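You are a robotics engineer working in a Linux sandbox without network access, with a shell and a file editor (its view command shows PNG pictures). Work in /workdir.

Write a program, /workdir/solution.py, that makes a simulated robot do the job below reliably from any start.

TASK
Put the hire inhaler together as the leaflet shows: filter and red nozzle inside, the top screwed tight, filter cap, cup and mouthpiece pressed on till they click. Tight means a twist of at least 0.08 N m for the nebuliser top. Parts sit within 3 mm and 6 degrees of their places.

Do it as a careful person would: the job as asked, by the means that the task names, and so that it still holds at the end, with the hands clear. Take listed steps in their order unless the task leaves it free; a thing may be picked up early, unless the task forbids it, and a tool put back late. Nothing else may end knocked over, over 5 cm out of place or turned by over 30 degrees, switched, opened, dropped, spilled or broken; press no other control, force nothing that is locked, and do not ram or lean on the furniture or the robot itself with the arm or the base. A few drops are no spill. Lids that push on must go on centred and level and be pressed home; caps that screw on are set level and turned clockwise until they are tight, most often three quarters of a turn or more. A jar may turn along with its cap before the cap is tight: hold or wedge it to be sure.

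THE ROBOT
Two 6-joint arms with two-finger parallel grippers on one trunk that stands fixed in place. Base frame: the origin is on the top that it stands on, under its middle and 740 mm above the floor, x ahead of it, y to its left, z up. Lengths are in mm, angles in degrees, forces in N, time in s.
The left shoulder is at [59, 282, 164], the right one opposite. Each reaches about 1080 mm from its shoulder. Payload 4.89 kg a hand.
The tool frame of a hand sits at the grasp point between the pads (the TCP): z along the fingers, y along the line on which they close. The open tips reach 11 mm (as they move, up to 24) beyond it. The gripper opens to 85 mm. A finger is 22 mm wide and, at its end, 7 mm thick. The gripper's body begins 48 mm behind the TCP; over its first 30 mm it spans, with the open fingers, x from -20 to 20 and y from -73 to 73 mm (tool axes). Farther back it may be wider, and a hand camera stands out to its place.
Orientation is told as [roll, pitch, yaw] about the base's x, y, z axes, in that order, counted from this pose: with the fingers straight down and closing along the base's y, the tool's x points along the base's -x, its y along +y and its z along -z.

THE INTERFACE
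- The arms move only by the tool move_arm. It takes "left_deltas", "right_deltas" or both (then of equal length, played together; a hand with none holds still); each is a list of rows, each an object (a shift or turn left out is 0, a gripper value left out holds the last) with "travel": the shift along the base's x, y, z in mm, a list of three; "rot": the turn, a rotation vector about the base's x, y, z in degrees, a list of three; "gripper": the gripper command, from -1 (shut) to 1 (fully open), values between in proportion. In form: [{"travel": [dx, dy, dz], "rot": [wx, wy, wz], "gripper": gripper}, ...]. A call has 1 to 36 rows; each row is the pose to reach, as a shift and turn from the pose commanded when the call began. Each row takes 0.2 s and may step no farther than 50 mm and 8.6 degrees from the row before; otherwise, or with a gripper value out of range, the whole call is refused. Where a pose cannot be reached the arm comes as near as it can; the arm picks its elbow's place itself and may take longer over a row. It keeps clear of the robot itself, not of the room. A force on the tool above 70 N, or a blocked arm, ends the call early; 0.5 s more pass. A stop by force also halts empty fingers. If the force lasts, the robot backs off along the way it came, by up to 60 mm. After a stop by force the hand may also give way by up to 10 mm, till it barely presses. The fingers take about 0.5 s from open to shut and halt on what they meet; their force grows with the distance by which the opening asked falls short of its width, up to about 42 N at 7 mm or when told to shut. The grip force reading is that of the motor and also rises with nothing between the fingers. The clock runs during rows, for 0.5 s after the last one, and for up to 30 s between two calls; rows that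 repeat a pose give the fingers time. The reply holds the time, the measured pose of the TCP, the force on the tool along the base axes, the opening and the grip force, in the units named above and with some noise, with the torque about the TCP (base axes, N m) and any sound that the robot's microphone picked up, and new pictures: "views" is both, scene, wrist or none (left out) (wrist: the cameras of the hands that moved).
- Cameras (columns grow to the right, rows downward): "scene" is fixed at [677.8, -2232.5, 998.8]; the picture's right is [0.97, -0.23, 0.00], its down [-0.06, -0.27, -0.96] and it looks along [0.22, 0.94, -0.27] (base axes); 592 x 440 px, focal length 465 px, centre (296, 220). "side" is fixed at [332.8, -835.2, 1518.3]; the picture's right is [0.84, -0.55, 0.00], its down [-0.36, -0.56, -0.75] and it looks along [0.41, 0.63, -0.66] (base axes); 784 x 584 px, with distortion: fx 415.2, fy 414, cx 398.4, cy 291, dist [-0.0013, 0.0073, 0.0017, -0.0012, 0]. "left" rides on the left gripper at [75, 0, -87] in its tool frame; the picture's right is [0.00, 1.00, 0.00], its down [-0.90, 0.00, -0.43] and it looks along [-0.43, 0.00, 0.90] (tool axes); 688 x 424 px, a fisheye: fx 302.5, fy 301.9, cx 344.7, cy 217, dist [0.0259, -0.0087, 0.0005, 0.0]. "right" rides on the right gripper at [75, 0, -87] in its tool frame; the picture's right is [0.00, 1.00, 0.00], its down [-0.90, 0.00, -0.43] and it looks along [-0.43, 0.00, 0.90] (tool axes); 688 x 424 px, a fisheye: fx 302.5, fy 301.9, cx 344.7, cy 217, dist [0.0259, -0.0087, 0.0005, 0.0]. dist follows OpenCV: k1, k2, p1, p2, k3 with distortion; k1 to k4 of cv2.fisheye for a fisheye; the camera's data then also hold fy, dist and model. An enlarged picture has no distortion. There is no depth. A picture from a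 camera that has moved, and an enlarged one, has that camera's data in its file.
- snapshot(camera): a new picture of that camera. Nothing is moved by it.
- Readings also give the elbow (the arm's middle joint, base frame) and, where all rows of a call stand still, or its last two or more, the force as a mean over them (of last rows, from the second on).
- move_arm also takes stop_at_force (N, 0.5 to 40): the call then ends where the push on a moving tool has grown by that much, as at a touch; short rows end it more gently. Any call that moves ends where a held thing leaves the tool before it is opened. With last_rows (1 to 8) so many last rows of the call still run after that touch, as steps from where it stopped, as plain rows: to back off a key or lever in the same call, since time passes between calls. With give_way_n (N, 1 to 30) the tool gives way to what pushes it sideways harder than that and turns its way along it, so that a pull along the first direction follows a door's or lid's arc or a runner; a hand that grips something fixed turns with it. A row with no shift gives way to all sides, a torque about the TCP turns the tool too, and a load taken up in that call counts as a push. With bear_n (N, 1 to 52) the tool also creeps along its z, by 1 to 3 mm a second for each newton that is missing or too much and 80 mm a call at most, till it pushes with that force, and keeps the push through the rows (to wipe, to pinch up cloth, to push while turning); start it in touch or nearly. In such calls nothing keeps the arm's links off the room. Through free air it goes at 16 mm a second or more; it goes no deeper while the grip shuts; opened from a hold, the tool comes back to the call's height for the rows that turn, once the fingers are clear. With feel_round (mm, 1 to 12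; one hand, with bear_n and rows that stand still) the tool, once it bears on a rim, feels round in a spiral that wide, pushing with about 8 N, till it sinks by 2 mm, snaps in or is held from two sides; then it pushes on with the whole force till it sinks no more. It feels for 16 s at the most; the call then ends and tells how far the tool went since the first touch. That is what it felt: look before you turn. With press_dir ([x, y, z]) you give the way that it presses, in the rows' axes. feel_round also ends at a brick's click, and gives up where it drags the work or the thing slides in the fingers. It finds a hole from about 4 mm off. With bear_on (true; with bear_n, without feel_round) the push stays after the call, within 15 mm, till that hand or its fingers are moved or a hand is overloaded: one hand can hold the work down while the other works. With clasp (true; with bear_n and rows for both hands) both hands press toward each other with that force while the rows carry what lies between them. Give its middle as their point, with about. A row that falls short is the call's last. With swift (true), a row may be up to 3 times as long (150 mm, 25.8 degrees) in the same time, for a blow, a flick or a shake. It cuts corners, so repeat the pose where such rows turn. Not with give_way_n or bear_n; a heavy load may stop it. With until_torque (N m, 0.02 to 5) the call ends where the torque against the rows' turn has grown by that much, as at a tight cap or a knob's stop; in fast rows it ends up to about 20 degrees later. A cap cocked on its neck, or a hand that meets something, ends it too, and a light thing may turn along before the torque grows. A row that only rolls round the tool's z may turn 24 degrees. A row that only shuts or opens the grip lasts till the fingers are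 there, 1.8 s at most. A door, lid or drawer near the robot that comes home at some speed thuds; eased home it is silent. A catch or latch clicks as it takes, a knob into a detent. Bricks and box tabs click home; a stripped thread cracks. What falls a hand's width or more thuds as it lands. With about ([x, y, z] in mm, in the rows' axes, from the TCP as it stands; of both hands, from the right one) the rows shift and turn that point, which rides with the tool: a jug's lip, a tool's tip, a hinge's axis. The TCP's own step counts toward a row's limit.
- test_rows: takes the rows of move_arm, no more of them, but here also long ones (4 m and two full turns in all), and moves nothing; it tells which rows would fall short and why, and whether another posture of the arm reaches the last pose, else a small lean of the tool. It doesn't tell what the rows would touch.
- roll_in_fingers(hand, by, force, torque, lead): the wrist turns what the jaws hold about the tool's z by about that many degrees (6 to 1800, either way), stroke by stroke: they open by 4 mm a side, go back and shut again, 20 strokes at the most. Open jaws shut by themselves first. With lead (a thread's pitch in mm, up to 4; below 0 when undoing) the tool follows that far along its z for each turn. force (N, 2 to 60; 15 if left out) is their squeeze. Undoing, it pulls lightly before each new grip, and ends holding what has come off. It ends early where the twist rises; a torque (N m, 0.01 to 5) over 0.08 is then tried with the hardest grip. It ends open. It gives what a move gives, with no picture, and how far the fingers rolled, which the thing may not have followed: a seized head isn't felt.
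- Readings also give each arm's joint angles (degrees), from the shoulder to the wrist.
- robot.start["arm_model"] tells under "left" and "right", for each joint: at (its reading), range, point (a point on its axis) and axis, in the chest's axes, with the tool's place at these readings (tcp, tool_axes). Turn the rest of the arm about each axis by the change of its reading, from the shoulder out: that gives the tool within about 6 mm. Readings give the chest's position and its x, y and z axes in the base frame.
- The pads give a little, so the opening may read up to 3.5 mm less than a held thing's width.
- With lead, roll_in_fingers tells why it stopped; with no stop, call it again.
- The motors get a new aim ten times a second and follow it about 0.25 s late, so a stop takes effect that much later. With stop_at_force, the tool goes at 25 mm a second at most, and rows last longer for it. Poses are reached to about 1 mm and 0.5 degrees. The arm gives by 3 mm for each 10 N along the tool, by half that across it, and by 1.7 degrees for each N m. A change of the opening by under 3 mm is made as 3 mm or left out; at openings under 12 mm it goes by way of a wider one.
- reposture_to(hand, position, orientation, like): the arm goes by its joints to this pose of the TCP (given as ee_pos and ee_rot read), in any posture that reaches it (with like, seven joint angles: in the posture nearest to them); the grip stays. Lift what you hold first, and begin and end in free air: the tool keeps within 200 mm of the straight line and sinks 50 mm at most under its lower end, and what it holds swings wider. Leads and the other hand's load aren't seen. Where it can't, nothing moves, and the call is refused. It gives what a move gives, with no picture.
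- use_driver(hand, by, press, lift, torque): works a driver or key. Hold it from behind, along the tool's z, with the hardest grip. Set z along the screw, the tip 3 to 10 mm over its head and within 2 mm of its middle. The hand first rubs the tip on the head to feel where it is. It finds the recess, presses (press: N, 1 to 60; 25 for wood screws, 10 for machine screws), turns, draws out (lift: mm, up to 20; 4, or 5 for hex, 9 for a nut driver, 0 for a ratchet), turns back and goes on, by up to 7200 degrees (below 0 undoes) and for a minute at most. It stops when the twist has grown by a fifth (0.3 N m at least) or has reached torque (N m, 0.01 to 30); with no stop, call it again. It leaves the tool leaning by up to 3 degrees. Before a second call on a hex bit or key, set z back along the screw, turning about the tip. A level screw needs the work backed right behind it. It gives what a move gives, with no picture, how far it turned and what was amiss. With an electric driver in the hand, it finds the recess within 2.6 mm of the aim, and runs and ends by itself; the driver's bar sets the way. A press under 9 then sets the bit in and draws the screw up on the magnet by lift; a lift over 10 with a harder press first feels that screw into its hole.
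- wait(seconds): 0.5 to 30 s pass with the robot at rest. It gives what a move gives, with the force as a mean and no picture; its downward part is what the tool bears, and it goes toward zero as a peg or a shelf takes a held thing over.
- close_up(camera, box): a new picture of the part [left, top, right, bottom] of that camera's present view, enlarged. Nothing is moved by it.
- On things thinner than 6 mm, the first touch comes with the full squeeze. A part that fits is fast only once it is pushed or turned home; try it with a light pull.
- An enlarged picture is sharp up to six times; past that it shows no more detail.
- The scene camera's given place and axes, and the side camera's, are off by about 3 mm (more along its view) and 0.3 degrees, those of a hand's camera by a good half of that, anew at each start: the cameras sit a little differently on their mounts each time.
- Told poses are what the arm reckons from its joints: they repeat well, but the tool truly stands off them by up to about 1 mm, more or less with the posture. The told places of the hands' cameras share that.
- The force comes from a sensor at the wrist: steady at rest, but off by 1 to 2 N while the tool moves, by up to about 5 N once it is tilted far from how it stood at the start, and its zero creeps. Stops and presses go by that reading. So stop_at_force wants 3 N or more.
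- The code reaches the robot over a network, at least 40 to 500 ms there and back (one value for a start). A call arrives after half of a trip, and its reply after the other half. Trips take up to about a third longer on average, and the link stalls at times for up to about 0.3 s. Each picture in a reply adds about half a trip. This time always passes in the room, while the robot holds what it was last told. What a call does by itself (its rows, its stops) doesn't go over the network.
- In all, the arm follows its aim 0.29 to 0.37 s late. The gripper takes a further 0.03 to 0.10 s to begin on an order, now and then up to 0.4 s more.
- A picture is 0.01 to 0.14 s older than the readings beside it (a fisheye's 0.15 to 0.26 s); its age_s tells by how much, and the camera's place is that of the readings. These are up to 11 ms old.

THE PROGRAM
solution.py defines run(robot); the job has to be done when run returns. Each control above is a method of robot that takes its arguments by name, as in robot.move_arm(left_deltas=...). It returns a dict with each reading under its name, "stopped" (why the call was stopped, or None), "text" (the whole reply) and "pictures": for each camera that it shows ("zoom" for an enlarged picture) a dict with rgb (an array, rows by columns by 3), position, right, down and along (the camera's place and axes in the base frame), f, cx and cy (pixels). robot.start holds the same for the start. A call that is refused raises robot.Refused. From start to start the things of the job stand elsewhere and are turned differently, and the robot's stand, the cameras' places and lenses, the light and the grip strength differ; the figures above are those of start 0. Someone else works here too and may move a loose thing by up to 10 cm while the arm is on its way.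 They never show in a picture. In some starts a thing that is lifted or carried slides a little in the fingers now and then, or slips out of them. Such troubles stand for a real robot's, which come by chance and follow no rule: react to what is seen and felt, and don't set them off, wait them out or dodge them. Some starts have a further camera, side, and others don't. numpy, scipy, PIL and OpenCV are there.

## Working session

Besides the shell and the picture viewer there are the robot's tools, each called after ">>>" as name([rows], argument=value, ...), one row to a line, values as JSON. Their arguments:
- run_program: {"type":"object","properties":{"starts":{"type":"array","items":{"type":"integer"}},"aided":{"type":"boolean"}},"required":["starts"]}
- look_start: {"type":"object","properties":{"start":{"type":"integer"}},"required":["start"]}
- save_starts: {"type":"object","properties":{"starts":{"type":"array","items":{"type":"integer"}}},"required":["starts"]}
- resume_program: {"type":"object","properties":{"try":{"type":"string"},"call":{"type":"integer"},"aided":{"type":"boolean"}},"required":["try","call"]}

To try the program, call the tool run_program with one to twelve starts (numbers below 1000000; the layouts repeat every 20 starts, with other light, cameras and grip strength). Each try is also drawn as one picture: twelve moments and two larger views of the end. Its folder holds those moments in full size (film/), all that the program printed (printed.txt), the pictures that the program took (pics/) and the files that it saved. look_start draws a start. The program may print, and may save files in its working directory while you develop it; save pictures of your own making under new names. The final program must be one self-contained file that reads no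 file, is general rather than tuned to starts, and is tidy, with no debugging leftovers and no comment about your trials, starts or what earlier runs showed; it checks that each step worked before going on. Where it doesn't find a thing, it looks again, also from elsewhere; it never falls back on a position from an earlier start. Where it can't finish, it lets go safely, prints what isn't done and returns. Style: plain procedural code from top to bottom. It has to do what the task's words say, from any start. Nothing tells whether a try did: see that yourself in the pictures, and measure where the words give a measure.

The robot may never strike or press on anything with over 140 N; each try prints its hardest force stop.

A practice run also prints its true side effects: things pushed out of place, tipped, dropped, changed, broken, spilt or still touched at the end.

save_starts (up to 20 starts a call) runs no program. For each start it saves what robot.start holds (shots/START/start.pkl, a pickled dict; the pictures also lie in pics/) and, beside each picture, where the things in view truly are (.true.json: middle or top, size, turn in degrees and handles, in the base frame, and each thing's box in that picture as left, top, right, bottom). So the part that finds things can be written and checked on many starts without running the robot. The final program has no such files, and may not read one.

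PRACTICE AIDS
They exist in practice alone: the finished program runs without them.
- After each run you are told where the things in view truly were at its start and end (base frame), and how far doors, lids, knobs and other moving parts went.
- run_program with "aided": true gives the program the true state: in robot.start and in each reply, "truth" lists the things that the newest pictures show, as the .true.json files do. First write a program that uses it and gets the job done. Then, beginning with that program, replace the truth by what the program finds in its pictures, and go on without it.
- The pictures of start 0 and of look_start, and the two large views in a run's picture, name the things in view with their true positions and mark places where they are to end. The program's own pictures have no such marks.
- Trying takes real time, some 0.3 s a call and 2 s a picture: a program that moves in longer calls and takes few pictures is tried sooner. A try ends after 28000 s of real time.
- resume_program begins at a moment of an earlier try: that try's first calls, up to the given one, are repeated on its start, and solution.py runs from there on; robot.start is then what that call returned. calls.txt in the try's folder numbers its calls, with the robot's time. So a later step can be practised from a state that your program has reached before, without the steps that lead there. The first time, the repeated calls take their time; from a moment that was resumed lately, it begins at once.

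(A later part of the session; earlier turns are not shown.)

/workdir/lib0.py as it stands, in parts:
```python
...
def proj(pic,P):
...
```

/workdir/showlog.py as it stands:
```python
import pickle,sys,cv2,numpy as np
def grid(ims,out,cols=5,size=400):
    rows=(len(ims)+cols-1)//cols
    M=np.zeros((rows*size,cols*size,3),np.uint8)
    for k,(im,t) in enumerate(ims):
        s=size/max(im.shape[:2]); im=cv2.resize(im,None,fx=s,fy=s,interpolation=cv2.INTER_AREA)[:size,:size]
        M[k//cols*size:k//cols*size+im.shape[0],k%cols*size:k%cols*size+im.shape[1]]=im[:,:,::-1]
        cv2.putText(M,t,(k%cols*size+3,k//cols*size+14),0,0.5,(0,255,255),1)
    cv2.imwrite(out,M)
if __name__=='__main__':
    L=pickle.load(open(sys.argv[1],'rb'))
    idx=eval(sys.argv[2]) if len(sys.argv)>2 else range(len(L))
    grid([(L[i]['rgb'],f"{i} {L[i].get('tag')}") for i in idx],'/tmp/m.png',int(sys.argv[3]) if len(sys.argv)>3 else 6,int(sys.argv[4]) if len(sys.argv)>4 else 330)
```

>>> run_program(starts=[1,3,4,6,7,8,9,10,12,13,14,15], aided=true)

```text
start 1: the program ran to its end; ended at 16 s after 6 calls; force stops 0; side effects: none; picture: runs/012_start1/film.png
truly, at the start (base frame, mm): inhaler compressor middle [336.0, 68.0, 43.0], turned 52.0 degrees; air filter middle [272.0, -85.0, 10.0], turned 30.0 degrees; nozzle insert middle [208.0, -82.0, 23.0], turned 30.0 degrees; filter cap middle [247.0, -35.0, 12.0], turned 47.0 degrees; medicine cup middle [564.0, 90.0, 25.0], turned 54.0 degrees; nebuliser top middle [483.0, 169.0, 21.0], turned 27.0 degrees; mouthpiece middle [517.0, 266.0, 19.0], turned 91.0 degrees; leaflet middle [169.0, 243.0, 133.0], turned 52.0 degrees
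truly, at the end (base frame, mm): inhaler compressor middle [336.0, 68.0, 43.0], turned 52.0 degrees; air filter middle [272.0, -85.0, 10.0], turned 30.0 degrees; nozzle insert middle [208.0, -82.0, 23.0], turned 30.0 degrees; filter cap middle [247.0, -35.0, 12.0], turned 47.0 degrees; medicine cup middle [564.0, 90.0, 25.0], turned 54.0 degrees; nebuliser top middle [483.0, 169.0, 21.0], turned 27.0 degrees; mouthpiece middle [517.0, 266.0, 19.0], turned 91.0 degrees

start 3: the program ran to its end; ended at 17 s after 6 calls; force stops 0; side effects: none; picture: runs/012_start3/film.png
truly, at the start (base frame, mm): inhaler compressor middle [357.0, 76.0, 43.0], turned 59.0 degrees; air filter middle [378.0, -55.0, 10.0], turned 41.0 degrees; nozzle insert middle [235.0, -169.0, 23.0], turned 84.0 degrees; filter cap middle [209.0, 3.0, 12.0], turned 56.0 degrees; medicine cup middle [513.0, 48.0, 25.0], turned 59.0 degrees; nebuliser top middle [441.0, 208.0, 21.0], turned 35.0 degrees; mouthpiece middle [584.0, 245.0, 19.0], turned 103.0 degrees; leaflet middle [170.0, 252.0, 133.0], turned 57.0 degrees
truly, at the end (base frame, mm): inhaler compressor middle [357.0, 76.0, 43.0], turned 59.0 degrees; nozzle insert middle [235.0, -169.0, 23.0], turned 84.0 degrees; filter cap middle [209.0, 3.0, 12.0], turned 56.0 degrees; medicine cup middle [513.0, 48.0, 25.0], turned 59.0 degrees; nebuliser top middle [441.0, 208.0, 21.0], turned 35.0 degrees; mouthpiece middle [584.0, 245.0, 19.0], turned 103.0 degrees

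start 4: the program ran to its end; ended at 18 s after 7 calls; force stops 0; side effects: none; picture: runs/012_start4/film.png
truly, at the start (base frame, mm): inhaler compressor middle [299.0, 73.0, 43.0], turned 33.0 degrees; air filter middle [356.0, -94.0, 10.0], turned 50.0 degrees; nozzle insert middle [158.0, -43.0, 23.0], turned 28.0 degrees; filter cap middle [209.0, -83.0, 12.0], turned 62.0 degrees; medicine cup middle [525.0, 39.0, 25.0], turned 39.0 degrees; nebuliser top middle [421.0, 237.0, 21.0], turned 81.0 degrees; mouthpiece middle [544.0, 131.0, 19.0], turned 63.0 degrees; leaflet middle [248.0, 324.0, 133.0], turned 54.0 degrees
truly, at the end (base frame, mm): inhaler compressor middle [299.0, 73.0, 43.0], turned 33.0 degrees; air filter middle [356.0, -94.0, 10.0], turned 50.0 degrees; nozzle insert middle [158.0, -43.0, 23.0], turned 28.0 degrees; filter cap middle [209.0, -83.0, 12.0], turned 62.0 degrees; medicine cup middle [525.0, 39.0, 25.0], turned 39.0 degrees; nebuliser top middle [421.0, 237.0, 21.0], turned 81.0 degrees; mouthpiece middle [544.0, 131.0, 19.0], turned 63.0 degrees

start 6: the program ran to its end; ended at 17 s after 6 calls; force stops 0; side effects: none; picture: runs/012_start6/film.png
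truly, at the start (base frame, mm): inhaler compressor middle [328.0, 72.0, 43.0], turned 61.0 degrees; air filter middle [217.0, -86.0, 10.0], turned 15.0 degrees; nozzle insert middle [240.0, -43.0, 23.0], turned 21.0 degrees; filter cap middle [162.0, -62.0, 12.0], turned 81.0 degrees; medicine cup middle [504.0, 173.0, 25.0], turned 40.0 degrees; nebuliser top middle [362.0, 246.0, 21.0], turned 54.0 degrees; mouthpiece middle [548.0, 96.0, 19.0], turned 61.0 degrees; leaflet middle [182.0, 257.0, 133.0], turned 52.0 degrees
truly, at the end (base frame, mm): inhaler compressor middle [328.0, 72.0, 43.0], turned 61.0 degrees; air filter middle [217.0, -86.0, 10.0], turned 15.0 degrees; nozzle insert middle [240.0, -43.0, 23.0], turned 21.0 degrees; filter cap middle [162.0, -62.0, 12.0], turned 81.0 degrees; medicine cup middle [504.0, 173.0, 25.0], turned 40.0 degrees; nebuliser top middle [362.0, 246.0, 21.0], turned 54.0 degrees; mouthpiece middle [548.0, 96.0, 19.0], turned 61.0 degrees

start 7: the program ran to its end; ended at 18 s after 6 calls; force stops 0; side effects: none; picture: runs/012_start7/film.png
truly, at the start (base frame, mm): inhaler compressor middle [316.0, 47.0, 43.0], turned 31.0 degrees; air filter middle [177.0, -73.0, 10.0], turned 73.0 degrees; nozzle insert middle [209.0, -173.0, 23.0], turned 27.0 degrees; filter cap middle [150.0, -29.0, 12.0], turned 16.0 degrees; medicine cup middle [487.0, 41.0, 25.0], turned 33.0 degrees; nebuliser top middle [433.0, 235.0, 21.0], turned 67.0 degrees; mouthpiece middle [522.0, 201.0, 19.0], turned 89.0 degrees; leaflet middle [236.0, 271.0, 133.0], turned 50.0 degrees
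truly, at the end (base frame, mm): inhaler compressor middle [316.0, 47.0, 43.0], turned 31.0 degrees; air filter middle [177.0, -73.0, 10.0], turned 73.0 degrees; nozzle insert middle [209.0, -173.0, 23.0], turned 27.0 degrees; filter cap middle [150.0, -29.0, 12.0], turned 16.0 degrees; medicine cup middle [487.0, 41.0, 25.0], turned 33.0 degrees; nebuliser top middle [433.0, 235.0, 21.0], turned 67.0 degrees; mouthpiece middle [522.0, 201.0, 19.0], turned 89.0 degrees

start 8: the program ran to its end; ended at 19 s after 7 calls; force stops 0; side effects: none; picture: runs/012_start8/film.png
truly, at the start (base frame, mm): inhaler compressor middle [328.0, 36.0, 43.0], turned 52.0 degrees; air filter middle [254.0, -99.0, 10.0], turned 42.0 degrees; nozzle insert middle [120.0, -89.0, 23.0], turned 45.0 degrees; filter cap middle [214.0, -53.0, 12.0], turned 32.0 degrees; medicine cup middle [507.0, 154.0, 25.0], turned 47.0 degrees; nebuliser top middle [390.0, 205.0, 21.0], turned 13.0 degrees; mouthpiece middle [466.0, 237.0, 19.0], turned 40.0 degrees; leaflet middle [206.0, 246.0, 133.0], turned 43.0 degrees
truly, at the end (base frame, mm): inhaler compressor middle [328.0, 36.0, 43.0], turned 52.0 degrees; air filter middle [254.0, -99.0, 10.0], turned 42.0 degrees; nozzle insert middle [120.0, -89.0, 23.0], turned 45.0 degrees; filter cap middle [214.0, -53.0, 12.0], turned 32.0 degrees; medicine cup middle [507.0, 154.0, 25.0], turned 47.0 degrees; nebuliser top middle [390.0, 205.0, 21.0], turned 13.0 degrees; mouthpiece middle [466.0, 237.0, 19.0], turned 40.0 degrees

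start 9: the program ran to its end; ended at 17 s after 6 calls; force stops 0; side effects: none; picture: runs/012_start9/film.png
truly, at the start (base frame, mm): inhaler compressor middle [337.0, 19.0, 43.0], turned 44.0 degrees; air filter middle [296.0, -145.0, 10.0], turned 33.0 degrees; nozzle insert middle [116.0, -46.0, 23.0], turned 21.0 degrees; filter cap middle [173.0, 22.0, 12.0], turned 59.0 degrees; medicine cup middle [503.0, 40.0, 25.0], turned 55.0 degrees; nebuliser top middle [444.0, 195.0, 21.0], turned 78.0 degrees; mouthpiece middle [504.0, 326.0, 19.0], turned 104.0 degrees; leaflet middle [194.0, 255.0, 133.0], turned 52.0 degrees
truly, at the end (base frame, mm): inhaler compressor middle [337.0, 19.0, 43.0], turned 44.0 degrees; nozzle insert middle [116.0, -46.0, 23.0], turned 21.0 degrees; filter cap middle [173.0, 22.0, 12.0], turned 59.0 degrees; medicine cup middle [503.0, 40.0, 25.0], turned 55.0 degrees; nebuliser top middle [444.0, 195.0, 21.0], turned 78.0 degrees; mouthpiece middle [504.0, 326.0, 19.0], turned 104.0 degrees

start 10: the program ran to its end; ended at 18 s after 6 calls; force stops 0; side effects: none; picture: runs/012_start10/film.png
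truly, at the start (base frame, mm): inhaler compressor middle [246.0, -15.0, 43.0], turned 128.0 degrees; air filter middle [442.0, -158.0, 10.0], turned 174.0 degrees; nozzle insert middle [505.0, -98.0, 23.0], turned 124.0 degrees; filter cap middle [373.0, -194.0, 12.0], turned 163.0 degrees; medicine cup middle [259.0, 135.0, 25.0], turned 146.0 degrees; nebuliser top middle [158.0, 103.0, 21.0], turned 108.0 degrees; mouthpiece middle [81.0, 194.0, 19.0], turned 138.0 degrees; leaflet middle [206.0, -226.0, 133.0], turned 129.0 degrees
truly, at the end (base frame, mm): inhaler compressor middle [246.0, -15.0, 43.0], turned 128.0 degrees; air filter middle [442.0, -158.0, 10.0], turned 174.0 degrees; nozzle insert middle [505.0, -98.0, 23.0], turned 124.0 degrees; filter cap middle [373.0, -194.0, 12.0], turned 163.0 degrees; medicine cup middle [259.0, 135.0, 25.0], turned 146.0 degrees; nebuliser top middle [158.0, 103.0, 21.0], turned 108.0 degrees; mouthpiece middle [81.0, 194.0, 19.0], turned 138.0 degrees

start 12: the program ran to its end; ended at 20 s after 7 calls; force stops 0; side effects: none; picture: runs/012_start12/film.png
truly, at the start (base frame, mm): inhaler compressor middle [281.0, 58.0, 43.0], turned 57.0 degrees; air filter middle [328.0, -107.0, 10.0], turned 79.0 degrees; nozzle insert middle [143.0, -9.0, 23.0], turned 10.0 degrees; filter cap middle [170.0, -72.0, 12.0], turned 25.0 degrees; medicine cup middle [397.0, 149.0, 25.0], turned 28.0 degrees; nebuliser top middle [475.0, 53.0, 21.0], turned 51.0 degrees; mouthpiece middle [545.0, 89.0, 19.0], turned 84.0 degrees; leaflet middle [305.0, 339.0, 133.0], turned 48.0 degrees
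truly, at the end (base frame, mm): inhaler compressor middle [281.0, 58.0, 43.0], turned 57.0 degrees; nozzle insert middle [143.0, -9.0, 23.0], turned 10.0 degrees; filter cap middle [170.0, -72.0, 12.0], turned 25.0 degrees; medicine cup middle [397.0, 149.0, 25.0], turned 28.0 degrees; nebuliser top middle [475.0, 53.0, 21.0], turned 51.0 degrees; mouthpiece middle [545.0, 89.0, 19.0], turned 84.0 degrees

start 13: the program ran to its end; ended at 20 s after 7 calls; force stops 0; side effects: none; picture: runs/012_start13/film.png
truly, at the start (base frame, mm): inhaler compressor middle [369.0, 80.0, 43.0], turned 46.0 degrees; air filter middle [350.0, -71.0, 10.0], turned 40.0 degrees; nozzle insert middle [258.0, -146.0, 23.0], turned 42.0 degrees; filter cap middle [258.0, -13.0, 12.0], turned 22.0 degrees; medicine cup middle [566.0, 87.0, 25.0], turned 69.0 degrees; nebuliser top middle [495.0, 163.0, 21.0], turned 44.0 degrees; mouthpiece middle [611.0, 182.0, 19.0], turned 63.0 degrees; leaflet middle [198.0, 249.0, 133.0], turned 41.0 degrees
truly, at the end (base frame, mm): inhaler compressor middle [369.0, 80.0, 43.0], turned 46.0 degrees; nozzle insert middle [258.0, -146.0, 23.0], turned 42.0 degrees; filter cap middle [258.0, -13.0, 12.0], turned 22.0 degrees; medicine cup middle [566.0, 87.0, 25.0], turned 69.0 degrees; nebuliser top middle [495.0, 163.0, 21.0], turned 44.0 degrees; mouthpiece middle [611.0, 182.0, 19.0], turned 63.0 degrees

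start 14: the program ran to its end; ended at 20 s after 7 calls; force stops 0; side effects: none; picture: runs/012_start14/film.png
truly, at the start (base frame, mm): inhaler compressor middle [309.0, -28.0, 43.0], turned 145.0 degrees; air filter middle [471.0, -11.0, 10.0], turned 102.0 degrees; nozzle insert middle [403.0, -192.0, 23.0], turned 151.0 degrees; filter cap middle [363.0, -229.0, 12.0], turned 132.0 degrees; medicine cup middle [193.0, 148.0, 25.0], turned 114.0 degrees; nebuliser top middle [131.0, 47.0, 21.0], turned 158.0 degrees; mouthpiece middle [81.0, 169.0, 19.0], turned 169.0 degrees
truly, at the end (base frame, mm): inhaler compressor middle [309.0, -28.0, 43.0], turned 145.0 degrees; air filter middle [471.0, -11.0, 10.0], turned 102.0 degrees; nozzle insert middle [403.0, -192.0, 23.0], turned 151.0 degrees; filter cap middle [363.0, -229.0, 12.0], turned 132.0 degrees; medicine cup middle [193.0, 148.0, 25.0], turned 114.0 degrees; nebuliser top middle [131.0, 47.0, 21.0], turned 158.0 degrees; mouthpiece middle [81.0, 169.0, 19.0], turned 169.0 degrees

start 15: the program ran to its end; ended at 19 s after 6 calls; force stops 0; side effects: none; picture: runs/012_start15/film.png
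truly, at the start (base frame, mm): inhaler compressor middle [280.0, -25.0, 43.0], turned 157.0 degrees; air filter middle [465.0, -7.0, 10.0], turned 104.0 degrees; nozzle insert middle [415.0, -166.0, 23.0], turned 160.0 degrees; filter cap middle [379.0, -208.0, 12.0], turned 109.0 degrees; medicine cup middle [225.0, 133.0, 25.0], turned 136.0 degrees; nebuliser top middle [92.0, 70.0, 21.0], turned 164.0 degrees; mouthpiece middle [69.0, 157.0, 19.0], turned 167.0 degrees; leaflet middle [161.0, -235.0, 133.0], turned 140.0 degrees
truly, at the end (base frame, mm): inhaler compressor middle [280.0, -25.0, 43.0], turned 157.0 degrees; air filter middle [465.0, -7.0, 10.0], turned 104.0 degrees; nozzle insert middle [415.0, -166.0, 23.0], turned 160.0 degrees; filter cap middle [379.0, -208.0, 12.0], turned 109.0 degrees; medicine cup middle [225.0, 133.0, 25.0], turned 136.0 degrees; nebuliser top middle [92.0, 70.0, 21.0], turned 164.0 degrees; mouthpiece middle [69.0, 157.0, 19.0], turned 167.0 degrees
```

>>> run_program(starts=[16,17,18,19,20,31,51,25,34,22], aided=true)

```text
start 16: the program ran to its end; ended at 18 s after 6 calls; force stops 0; side effects: none; picture: runs/013_start16/film.png
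truly, at the start (base frame, mm): inhaler compressor middle [268.0, -13.0, 43.0], turned 113.0 degrees; air filter middle [430.0, -123.0, 10.0], turned 140.0 degrees; nozzle insert middle [485.0, -30.0, 23.0], turned 102.0 degrees; filter cap middle [401.0, -188.0, 12.0], turned 166.0 degrees; medicine cup middle [196.0, 145.0, 25.0], turned 116.0 degrees; nebuliser top middle [143.0, 90.0, 21.0], turned 139.0 degrees; mouthpiece middle [101.0, 172.0, 19.0], turned 159.0 degrees; leaflet middle [160.0, -241.0, 133.0], turned 135.0 degrees
truly, at the end (base frame, mm): inhaler compressor middle [268.0, -13.0, 43.0], turned 113.0 degrees; nozzle insert middle [485.0, -30.0, 23.0], turned 102.0 degrees; filter cap middle [401.0, -188.0, 12.0], turned 166.0 degrees; medicine cup middle [196.0, 145.0, 25.0], turned 116.0 degrees; nebuliser top middle [143.0, 90.0, 21.0], turned 139.0 degrees; mouthpiece middle [101.0, 172.0, 19.0], turned 159.0 degrees

start 17: the program ran to its end; ended at 20 s after 7 calls; force stops 0; side effects: none; picture: runs/013_start17/film.png
truly, at the start (base frame, mm): inhaler compressor middle [373.0, 73.0, 43.0], turned 44.0 degrees; air filter middle [173.0, -99.0, 10.0], turned 31.0 degrees; nozzle insert middle [88.0, -81.0, 23.0], turned 39.0 degrees; filter cap middle [281.0, -46.0, 12.0], turned 67.0 degrees; medicine cup middle [532.0, 125.0, 25.0], turned 34.0 degrees; nebuliser top middle [465.0, 179.0, 21.0], turned 66.0 degrees; mouthpiece middle [564.0, 236.0, 19.0], turned 84.0 degrees; leaflet middle [222.0, 263.0, 133.0], turned 62.0 degrees
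truly, at the end (base frame, mm): inhaler compressor middle [373.0, 73.0, 43.0], turned 44.0 degrees; nozzle insert middle [88.0, -81.0, 23.0], turned 39.0 degrees; filter cap middle [281.0, -46.0, 12.0], turned 67.0 degrees; medicine cup middle [532.0, 125.0, 25.0], turned 34.0 degrees; nebuliser top middle [465.0, 179.0, 21.0], turned 66.0 degrees; mouthpiece middle [564.0, 236.0, 19.0], turned 84.0 degrees

start 18: the program ran to its end; ended at 19 s after 7 calls; force stops 0; side effects: none; picture: runs/013_start18/film.png
truly, at the start (base frame, mm): inhaler compressor middle [292.0, 71.0, 43.0], turned 58.0 degrees; air filter middle [348.0, -53.0, 10.0], turned 78.0 degrees; nozzle insert middle [258.0, -198.0, 23.0], turned 29.0 degrees; filter cap middle [131.0, 5.0, 12.0], turned 17.0 degrees; medicine cup middle [488.0, 103.0, 25.0], turned 66.0 degrees; nebuliser top middle [388.0, 263.0, 21.0], turned 61.0 degrees; mouthpiece middle [450.0, 188.0, 19.0], turned 98.0 degrees; leaflet middle [165.0, 250.0, 133.0], turned 47.0 degrees
truly, at the end (base frame, mm): inhaler compressor middle [292.0, 71.0, 43.0], turned 58.0 degrees; air filter middle [348.0, -53.0, 10.0], turned 78.0 degrees; nozzle insert middle [258.0, -198.0, 23.0], turned 29.0 degrees; filter cap middle [131.0, 5.0, 12.0], turned 17.0 degrees; medicine cup middle [488.0, 103.0, 25.0], turned 66.0 degrees; nebuliser top middle [388.0, 263.0, 21.0], turned 61.0 degrees; mouthpiece middle [450.0, 188.0, 19.0], turned 98.0 degrees

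start 19: the program ran to its end; ended at 17 s after 6 calls; force stops 0; side effects: none; picture: runs/013_start19/film.png
truly, at the start (base frame, mm): inhaler compressor middle [331.0, 18.0, 43.0], turned 44.0 degrees; air filter middle [320.0, -125.0, 10.0], turned 44.0 degrees; nozzle insert middle [173.0, 15.0, 23.0], turned 59.0 degrees; filter cap middle [246.0, -136.0, 12.0], turned 20.0 degrees; medicine cup middle [503.0, 83.0, 25.0], turned 79.0 degrees; nebuliser top middle [431.0, 170.0, 21.0], turned 69.0 degrees; mouthpiece middle [549.0, 222.0, 19.0], turned 55.0 degrees; leaflet middle [185.0, 231.0, 133.0], turned 57.0 degrees
truly, at the end (base frame, mm): inhaler compressor middle [331.0, 18.0, 43.0], turned 44.0 degrees; nozzle insert middle [173.0, 15.0, 23.0], turned 59.0 degrees; filter cap middle [246.0, -136.0, 12.0], turned 20.0 degrees; medicine cup middle [503.0, 83.0, 25.0], turned 79.0 degrees; nebuliser top middle [431.0, 170.0, 21.0], turned 69.0 degrees; mouthpiece middle [549.0, 222.0, 19.0], turned 55.0 degrees

start 20: the program ran to its end; ended at 18 s after 7 calls; force stops 0; side effects: none; picture: runs/013_start20/film.png
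truly, at the start (base frame, mm): inhaler compressor middle [313.0, 61.0, 43.0], turned 63.0 degrees; air filter middle [263.0, -152.0, 10.0], turned 19.0 degrees; nozzle insert middle [113.0, -125.0, 23.0], turned 41.0 degrees; filter cap middle [201.0, -12.0, 12.0], turned 38.0 degrees; medicine cup middle [465.0, 30.0, 25.0], turned 15.0 degrees; nebuliser top middle [382.0, 222.0, 21.0], turned 64.0 degrees; mouthpiece middle [480.0, 320.0, 19.0], turned 76.0 degrees; leaflet middle [271.0, 305.0, 133.0], turned 47.0 degrees
truly, at the end (base frame, mm): inhaler compressor middle [313.0, 61.0, 43.0], turned 63.0 degrees; nozzle insert middle [113.0, -125.0, 23.0], turned 41.0 degrees; filter cap middle [201.0, -12.0, 12.0], turned 38.0 degrees; medicine cup middle [465.0, 30.0, 25.0], turned 15.0 degrees; nebuliser top middle [382.0, 222.0, 21.0], turned 64.0 degrees; mouthpiece middle [480.0, 320.0, 19.0], turned 76.0 degrees

start 31: the program ran to its end; ended at 21 s after 7 calls; force stops 0; side effects: none; picture: runs/013_start31/film.png
truly, at the start (base frame, mm): inhaler compressor middle [138.0, 35.0, 43.0], turned -93.0 degrees; air filter middle [-8.0, 119.0, 10.0], turned -130.0 degrees; nozzle insert middle [110.0, 181.0, 23.0], turned -79.0 degrees; filter cap middle [253.0, 87.0, 12.0], turned -71.0 degrees; medicine cup middle [9.0, -109.0, 25.0], turned -80.0 degrees; nebuliser top middle [222.0, -123.0, 21.0], turned -81.0 degrees; mouthpiece middle [124.0, -151.0, 19.0], turned -63.0 degrees; leaflet middle [407.0, 129.0, 133.0], turned -92.0 degrees; leaflet middle [851.0, 20.0, 133.0], turned 90.0 degrees; scrap tray middle [1000.0, 310.0, 14.0], turned 90.0 degrees
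truly, at the end (base frame, mm): inhaler compressor middle [138.0, 35.0, 43.0], turned -93.0 degrees; air filter middle [-8.0, 119.0, 10.0], turned -130.0 degrees; nozzle insert middle [110.0, 181.0, 23.0], turned -79.0 degrees; filter cap middle [253.0, 87.0, 12.0], turned -71.0 degrees; medicine cup middle [9.0, -109.0, 25.0], turned -80.0 degrees; nebuliser top middle [222.0, -123.0, 21.0], turned -81.0 degrees; mouthpiece middle [124.0, -151.0, 19.0], turned -63.0 degrees

start 51: the program ran to its end; ended at 19 s after 6 calls; force stops 0; side effects: none; picture: runs/013_start51/film.png
truly, at the start (base frame, mm): inhaler compressor middle [138.0, 35.0, 43.0], turned -93.0 degrees; filter cap middle [253.0, 87.0, 12.0], turned -71.0 degrees; medicine cup middle [9.0, -109.0, 25.0], turned -80.0 degrees; nebuliser top middle [222.0, -123.0, 21.0], turned -81.0 degrees; mouthpiece middle [124.0, -151.0, 19.0], turned -63.0 degrees; leaflet middle [407.0, 129.0, 133.0], turned -92.0 degrees; leaflet middle [851.0, 20.0, 133.0], turned 90.0 degrees
truly, at the end (base frame, mm): inhaler compressor middle [138.0, 35.0, 43.0], turned -93.0 degrees; nozzle insert middle [110.0, 181.0, 23.0], turned -79.0 degrees; filter cap middle [253.0, 87.0, 12.0], turned -71.0 degrees; medicine cup middle [9.0, -109.0, 25.0], turned -80.0 degrees; nebuliser top middle [222.0, -123.0, 21.0], turned -81.0 degrees; mouthpiece middle [124.0, -151.0, 19.0], turned -63.0 degrees

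start 25: the program ran to its end; ended at 17 s after 6 calls; force stops 0; side effects: none; picture: runs/013_start25/film.png
truly, at the start (base frame, mm): inhaler compressor middle [289.0, -9.0, 43.0], turned 146.0 degrees; air filter middle [480.0, -46.0, 10.0], turned 164.0 degrees; nozzle insert middle [396.0, -180.0, 23.0], turned 166.0 degrees; filter cap middle [306.0, -183.0, 12.0], turned 141.0 degrees; medicine cup middle [241.0, 153.0, 25.0], turned 146.0 degrees; nebuliser top middle [125.0, 49.0, 21.0], turned 111.0 degrees; mouthpiece middle [92.0, 205.0, 19.0], turned 147.0 degrees; leaflet middle [163.0, -243.0, 133.0], turned 135.0 degrees
truly, at the end (base frame, mm): inhaler compressor middle [289.0, -9.0, 43.0], turned 146.0 degrees; air filter middle [480.0, -46.0, 10.0], turned 164.0 degrees; nozzle insert middle [396.0, -180.0, 23.0], turned 166.0 degrees; filter cap middle [306.0, -183.0, 12.0], turned 141.0 degrees; medicine cup middle [241.0, 153.0, 25.0], turned 146.0 degrees; nebuliser top middle [125.0, 49.0, 21.0], turned 111.0 degrees; mouthpiece middle [92.0, 205.0, 19.0], turned 147.0 degrees

start 34: the program ran to its end; ended at 18 s after 6 calls; force stops 0; side effects: none; picture: runs/013_start34/film.png
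truly, at the start (base frame, mm): inhaler compressor middle [309.0, -28.0, 43.0], turned 145.0 degrees; air filter middle [471.0, -11.0, 10.0], turned 102.0 degrees; nozzle insert middle [403.0, -192.0, 23.0], turned 151.0 degrees; filter cap middle [363.0, -229.0, 12.0], turned 132.0 degrees; medicine cup middle [193.0, 148.0, 25.0], turned 114.0 degrees; nebuliser top middle [131.0, 47.0, 21.0], turned 158.0 degrees; mouthpiece middle [81.0, 169.0, 19.0], turned 169.0 degrees
truly, at the end (base frame, mm): inhaler compressor middle [309.0, -28.0, 43.0], turned 145.0 degrees; nozzle insert middle [403.0, -192.0, 23.0], turned 151.0 degrees; filter cap middle [363.0, -229.0, 12.0], turned 132.0 degrees; medicine cup middle [193.0, 148.0, 25.0], turned 114.0 degrees; nebuliser top middle [131.0, 47.0, 21.0], turned 158.0 degrees; mouthpiece middle [81.0, 169.0, 19.0], turned 169.0 degrees

start 22: the program ran to its end; ended at 18 s after 7 calls; force stops 0; side effects: none; picture: runs/013_start22/film.png
truly, at the start (base frame, mm): inhaler compressor middle [312.0, 50.0, 43.0], turned 65.0 degrees; air filter middle [327.0, -158.0, 10.0], turned 55.0 degrees; nozzle insert middle [346.0, -114.0, 23.0], turned 53.0 degrees; filter cap middle [148.0, -47.0, 12.0], turned 32.0 degrees; medicine cup middle [507.0, 20.0, 25.0], turned 43.0 degrees; nebuliser top middle [389.0, 271.0, 21.0], turned 80.0 degrees; mouthpiece middle [474.0, 170.0, 19.0], turned 101.0 degrees; leaflet middle [157.0, 247.0, 133.0], turned 50.0 degrees
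truly, at the end (base frame, mm): inhaler compressor middle [312.0, 50.0, 43.0], turned 65.0 degrees; air filter middle [327.0, -158.0, 10.0], turned 55.0 degrees; nozzle insert middle [346.0, -114.0, 23.0], turned 53.0 degrees; filter cap middle [148.0, -47.0, 12.0], turned 32.0 degrees; medicine cup middle [507.0, 20.0, 25.0], turned 43.0 degrees; nebuliser top middle [389.0, 271.0, 21.0], turned 80.0 degrees; mouthpiece middle [474.0, 170.0, 19.0], turned 101.0 degrees
```

```bash
cd /workdir; cat > truth.py <<'E'
import json,glob,numpy as np
NAMES={'inhaler compressor':'compressor','air filter':'filter','nozzle insert':'nozzle','filter cap':'cap','medicine cup':'cup','nebuliser top':'top','mouthpiece':'mouthpiece','leaflet':'leaflet'}
def base_of(t):
    n=NAMES[t['name']]; y=np.radians(t['yaw']); p=np.array(t['centre'],float); p[2]=0
    if n=='mouthpiece': p+=8.5*np.array([-np.sin(y),np.cos(y),0])
    return p,t['yaw']
def layout(s):
    th={}
    for f in glob.glob(f'/workdir/shots/{s%20}/pics/*.true.json'):
        for t in json.load(open(f))['things']:
            if t['name'] in NAMES and t['centre'][0]<700: th[NAMES[t['name']]]=base_of(t)
    if s%20==11: th['leaflet']=(np.array([407.,129,0]),-92)
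    return th
E
python3 - <<'E'
import pickle,glob,re,numpy as np,cv2
from truth import *
from lib0 import proj
from showlog import grid
H={'filter':14,'nozzle':20,'cap':16,'cup':30,'top':20,'mouthpiece':30,'compressor':74,'leaflet':132}
out={k:[] for k in H}; tabs=[]; ims=[]
for f in sorted(glob.glob('runs/01[123]_*/log.pkl')):
    s=int(re.search(r'start(\d+)',f)[1]); T=layout(s)
    for p in pickle.load(open(f,'rb')):
        L=np.log(cv2.GaussianBlur(p['rgb'].astype(np.float32),(0,0),0.8)+8)
        g=L[...,1]-(L[...,0]+L[...,2])/2
        m=(g>0.07)&(L[...,1]>L[...,2]); tab=np.median(L[m],0); tabs.append(np.exp(tab)-8)
        for n,(c,y) in T.items():
            c=c+[0,0,H[n]]
            if n=='leaflet': c=c+np.array([np.sin(np.radians(y)),-np.cos(np.radians(y)),0])*26
            u,v=proj(p,c)[0].astype(int)
            if 12<=v<412:
                r={'leaflet':12,'compressor':6,'filter':1,'nozzle':1}.get(n,3)
                d=np.median(L[v-r:v+r+1,u-r:u+r+1].reshape(-1,3),0)-tab
                out[n].append([d.mean(),d[1]-(d[0]+d[2])/2,d[0]-d[2]])
        ims.append((p['rgb'],f"{s} {p['hand']}"))
np.set_printoptions(precision=2,suppress=True,linewidth=200)
t=np.log(np.array(tabs)+8); print('table',np.percentile(np.c_[np.exp(t.mean(1)),t[:,1]-(t[:,0]+t[:,2])/2,t[:,0]-t[:,2]],[0,10,50,90,100],axis=0).T)
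for n,o in out.items(): print(n,len(o),*np.percentile(o,[3,15,50,85,97],axis=0).T)
M=[cv2.resize(i,None,fx=.47,fy=.47,interpolation=cv2.INTER_AREA) for i,t in ims[8:50]]
cv2.imwrite('/tmp/a.png',np.vstack([np.hstack(M[i:i+6]) for i in range(0,42,6)])[:,:,::-1])
E
```

```text
table [[122.04 129.37 156.91 181.95 208.59]
 [  0.08   0.1    0.11   0.13   0.16]
 [ -0.24  -0.15  -0.06   0.01   0.09]]
filter 52 [-0.04  0.13  0.29  0.39  0.45] [-0.12 -0.1  -0.09 -0.08 -0.06] [0.03 0.05 0.08 0.1  0.12]
nozzle 52 [-0.86 -0.78 -0.61 -0.46 -0.4 ] [-0.51 -0.46 -0.4  -0.33 -0.22] [0.54 0.76 0.87 1.   1.07]
cap 52 [-0.62 -0.57 -0.49 -0.39 -0.35] [-0.14 -0.13 -0.12 -0.11 -0.1 ] [-0.08 -0.07 -0.05 -0.03 -0.01]
cup 52 [-0.82 -0.68 -0.24  0.05  0.17] [-0.09 -0.08 -0.08 -0.07 -0.06] [-0.32 -0.31 -0.25 -0.2  -0.11]
top 52 [-0.81 -0.7  -0.64 -0.53 -0.46] [-0.21 -0.19 -0.18 -0.17 -0.15] [-1.02 -0.99 -0.93 -0.87 -0.75]
mouthpiece 52 [-0.22  0.28  0.35  0.41  0.45] [-0.12 -0.12 -0.11 -0.1  -0.09] [-0.11  0.04  0.07  0.09  0.1 ]
compressor 52 [0.26 0.32 0.38 0.44 0.45] [-0.13 -0.12 -0.12 -0.11 -0.1 ] [0.01 0.04 0.06 0.08 0.11]
leaflet 48 [0.09 0.13 0.19 0.24 0.31] [-0.12 -0.11 -0.1  -0.1  -0.1 ] [0.05 0.09 0.11 0.13 0.15]
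```

View /tmp/a.png

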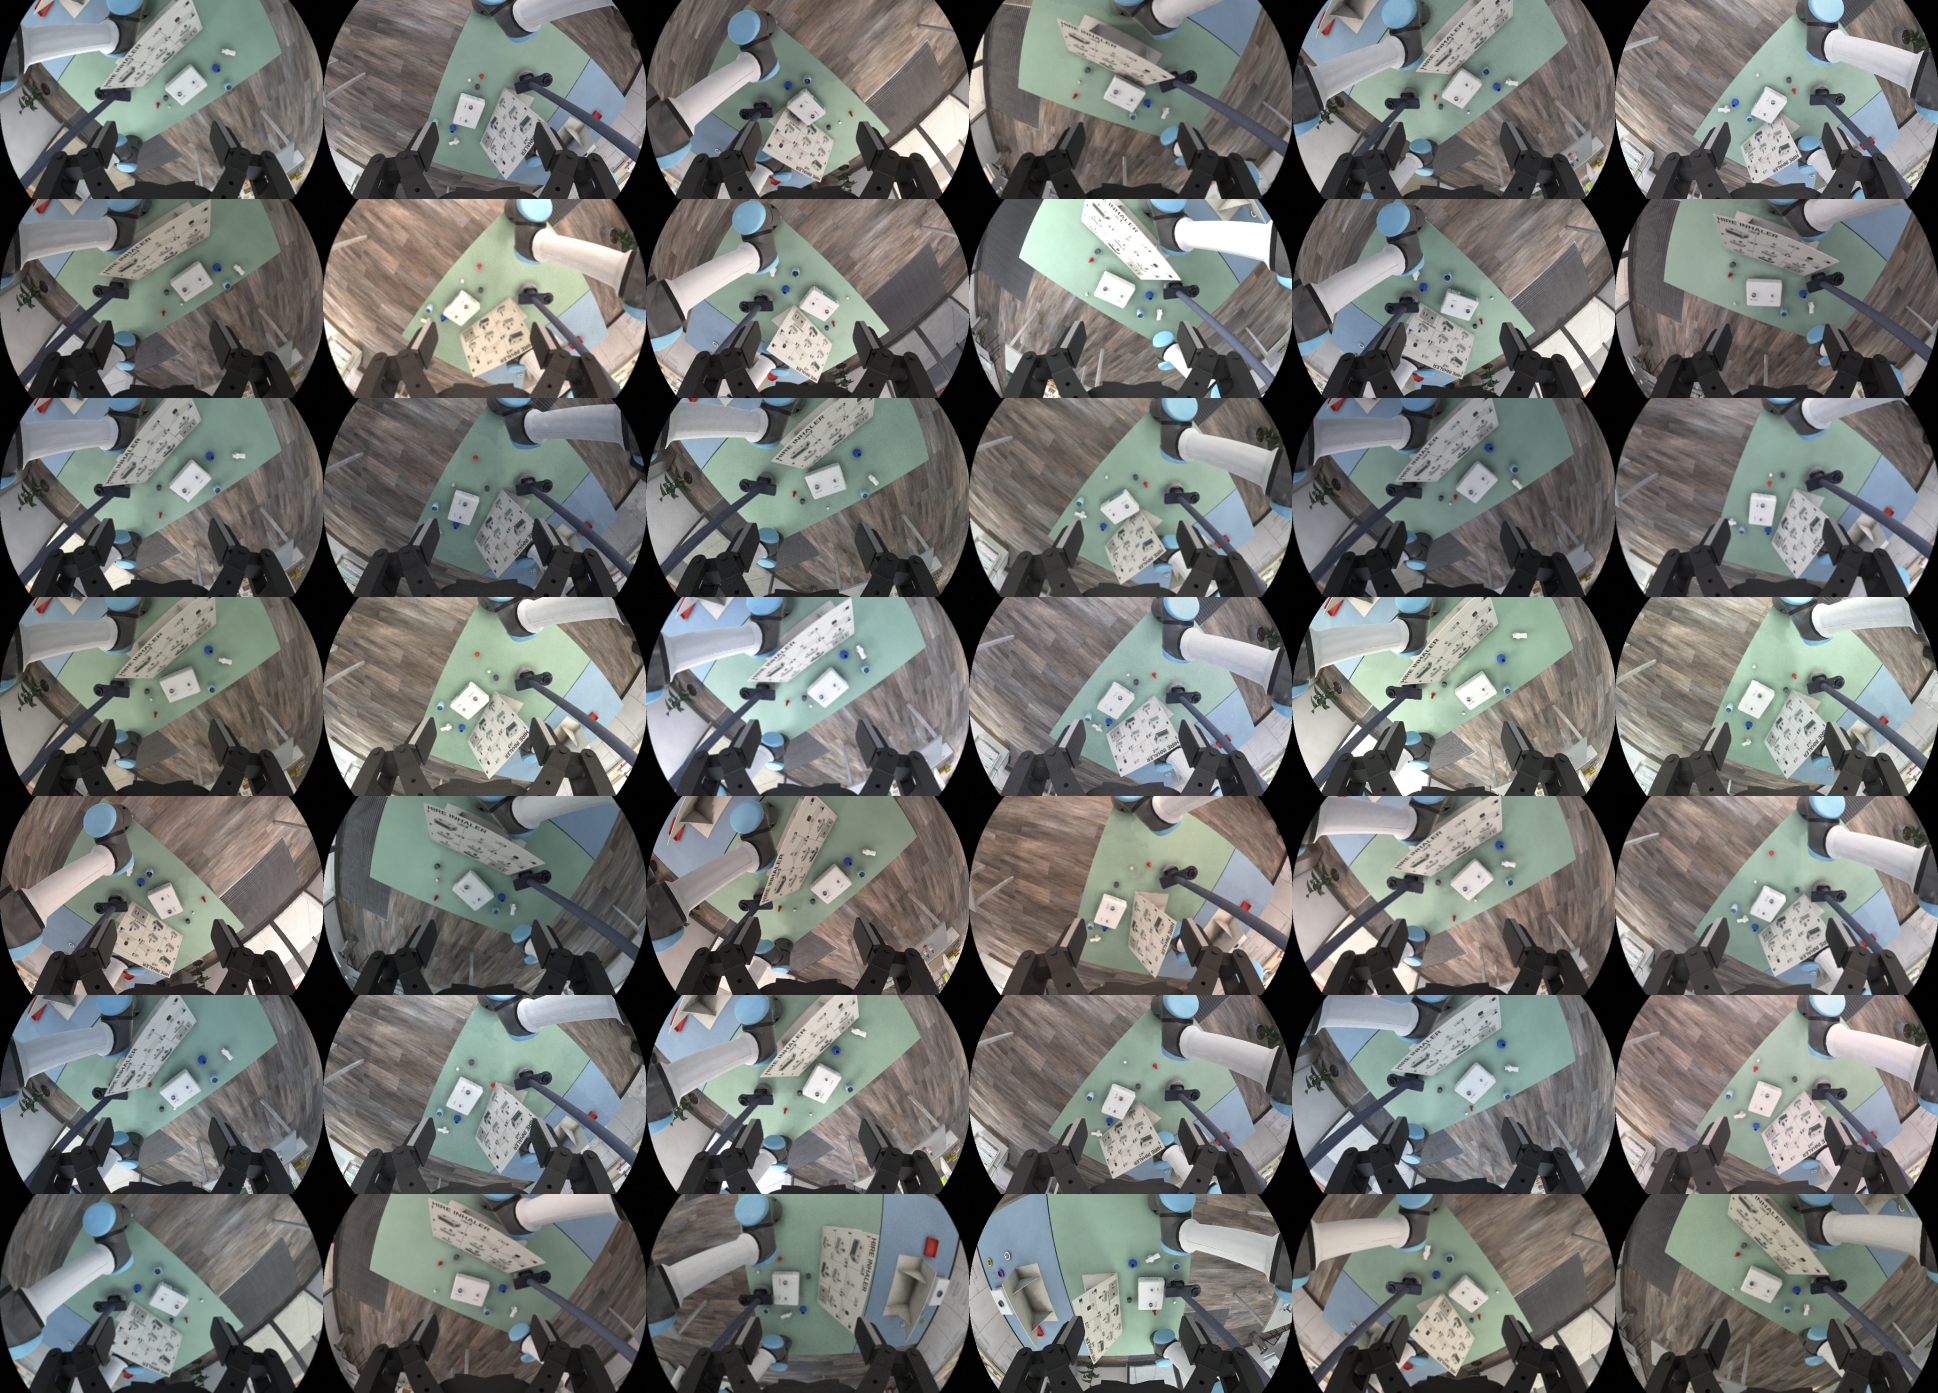

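```bash
cd /workdir; python3 - <<'E'
import pickle,numpy as np,cv2
from lib0 import proj
L=pickle.load(open('runs/005_start0/log.pkl','rb'))
def ortho(p,c,z,yaw,R,s):
    u=np.arange(-R,R,s); U,V=np.meshgrid(u,-u); a=np.radians(yaw)
    P=np.stack([c[0]+U*np.cos(a)-V*np.sin(a),c[1]+U*np.sin(a)+V*np.cos(a),z+0*U],-1).reshape(-1,3)
    q=(proj(p,P)-.5).astype(np.float32).reshape(*U.shape,2)
    im=cv2.remap(p['rgb'],q[...,0],q[...,1],cv2.INTER_LINEAR)
    return im
ims=[]
for i in (18,19,20):
    im=ortho(L[i],(201,-12),24,38,20,0.08); im=np.clip(im*1.8,0,255).astype(np.uint8)
    for k in range(0,500,25): im[k,:,0]=200; im[:,k,0]=200
    ims.append(im)
a=np.hstack(ims)
im=ortho(L[10],(313,61),74,63,100,0.4)
for k in range(0,500,25): im[k,:,1]=100; im[:,k,1]=100
cv2.imwrite('/tmp/a.png',np.hstack([a,im])[:,:,::-1])
E
```

```text
(no output)
```

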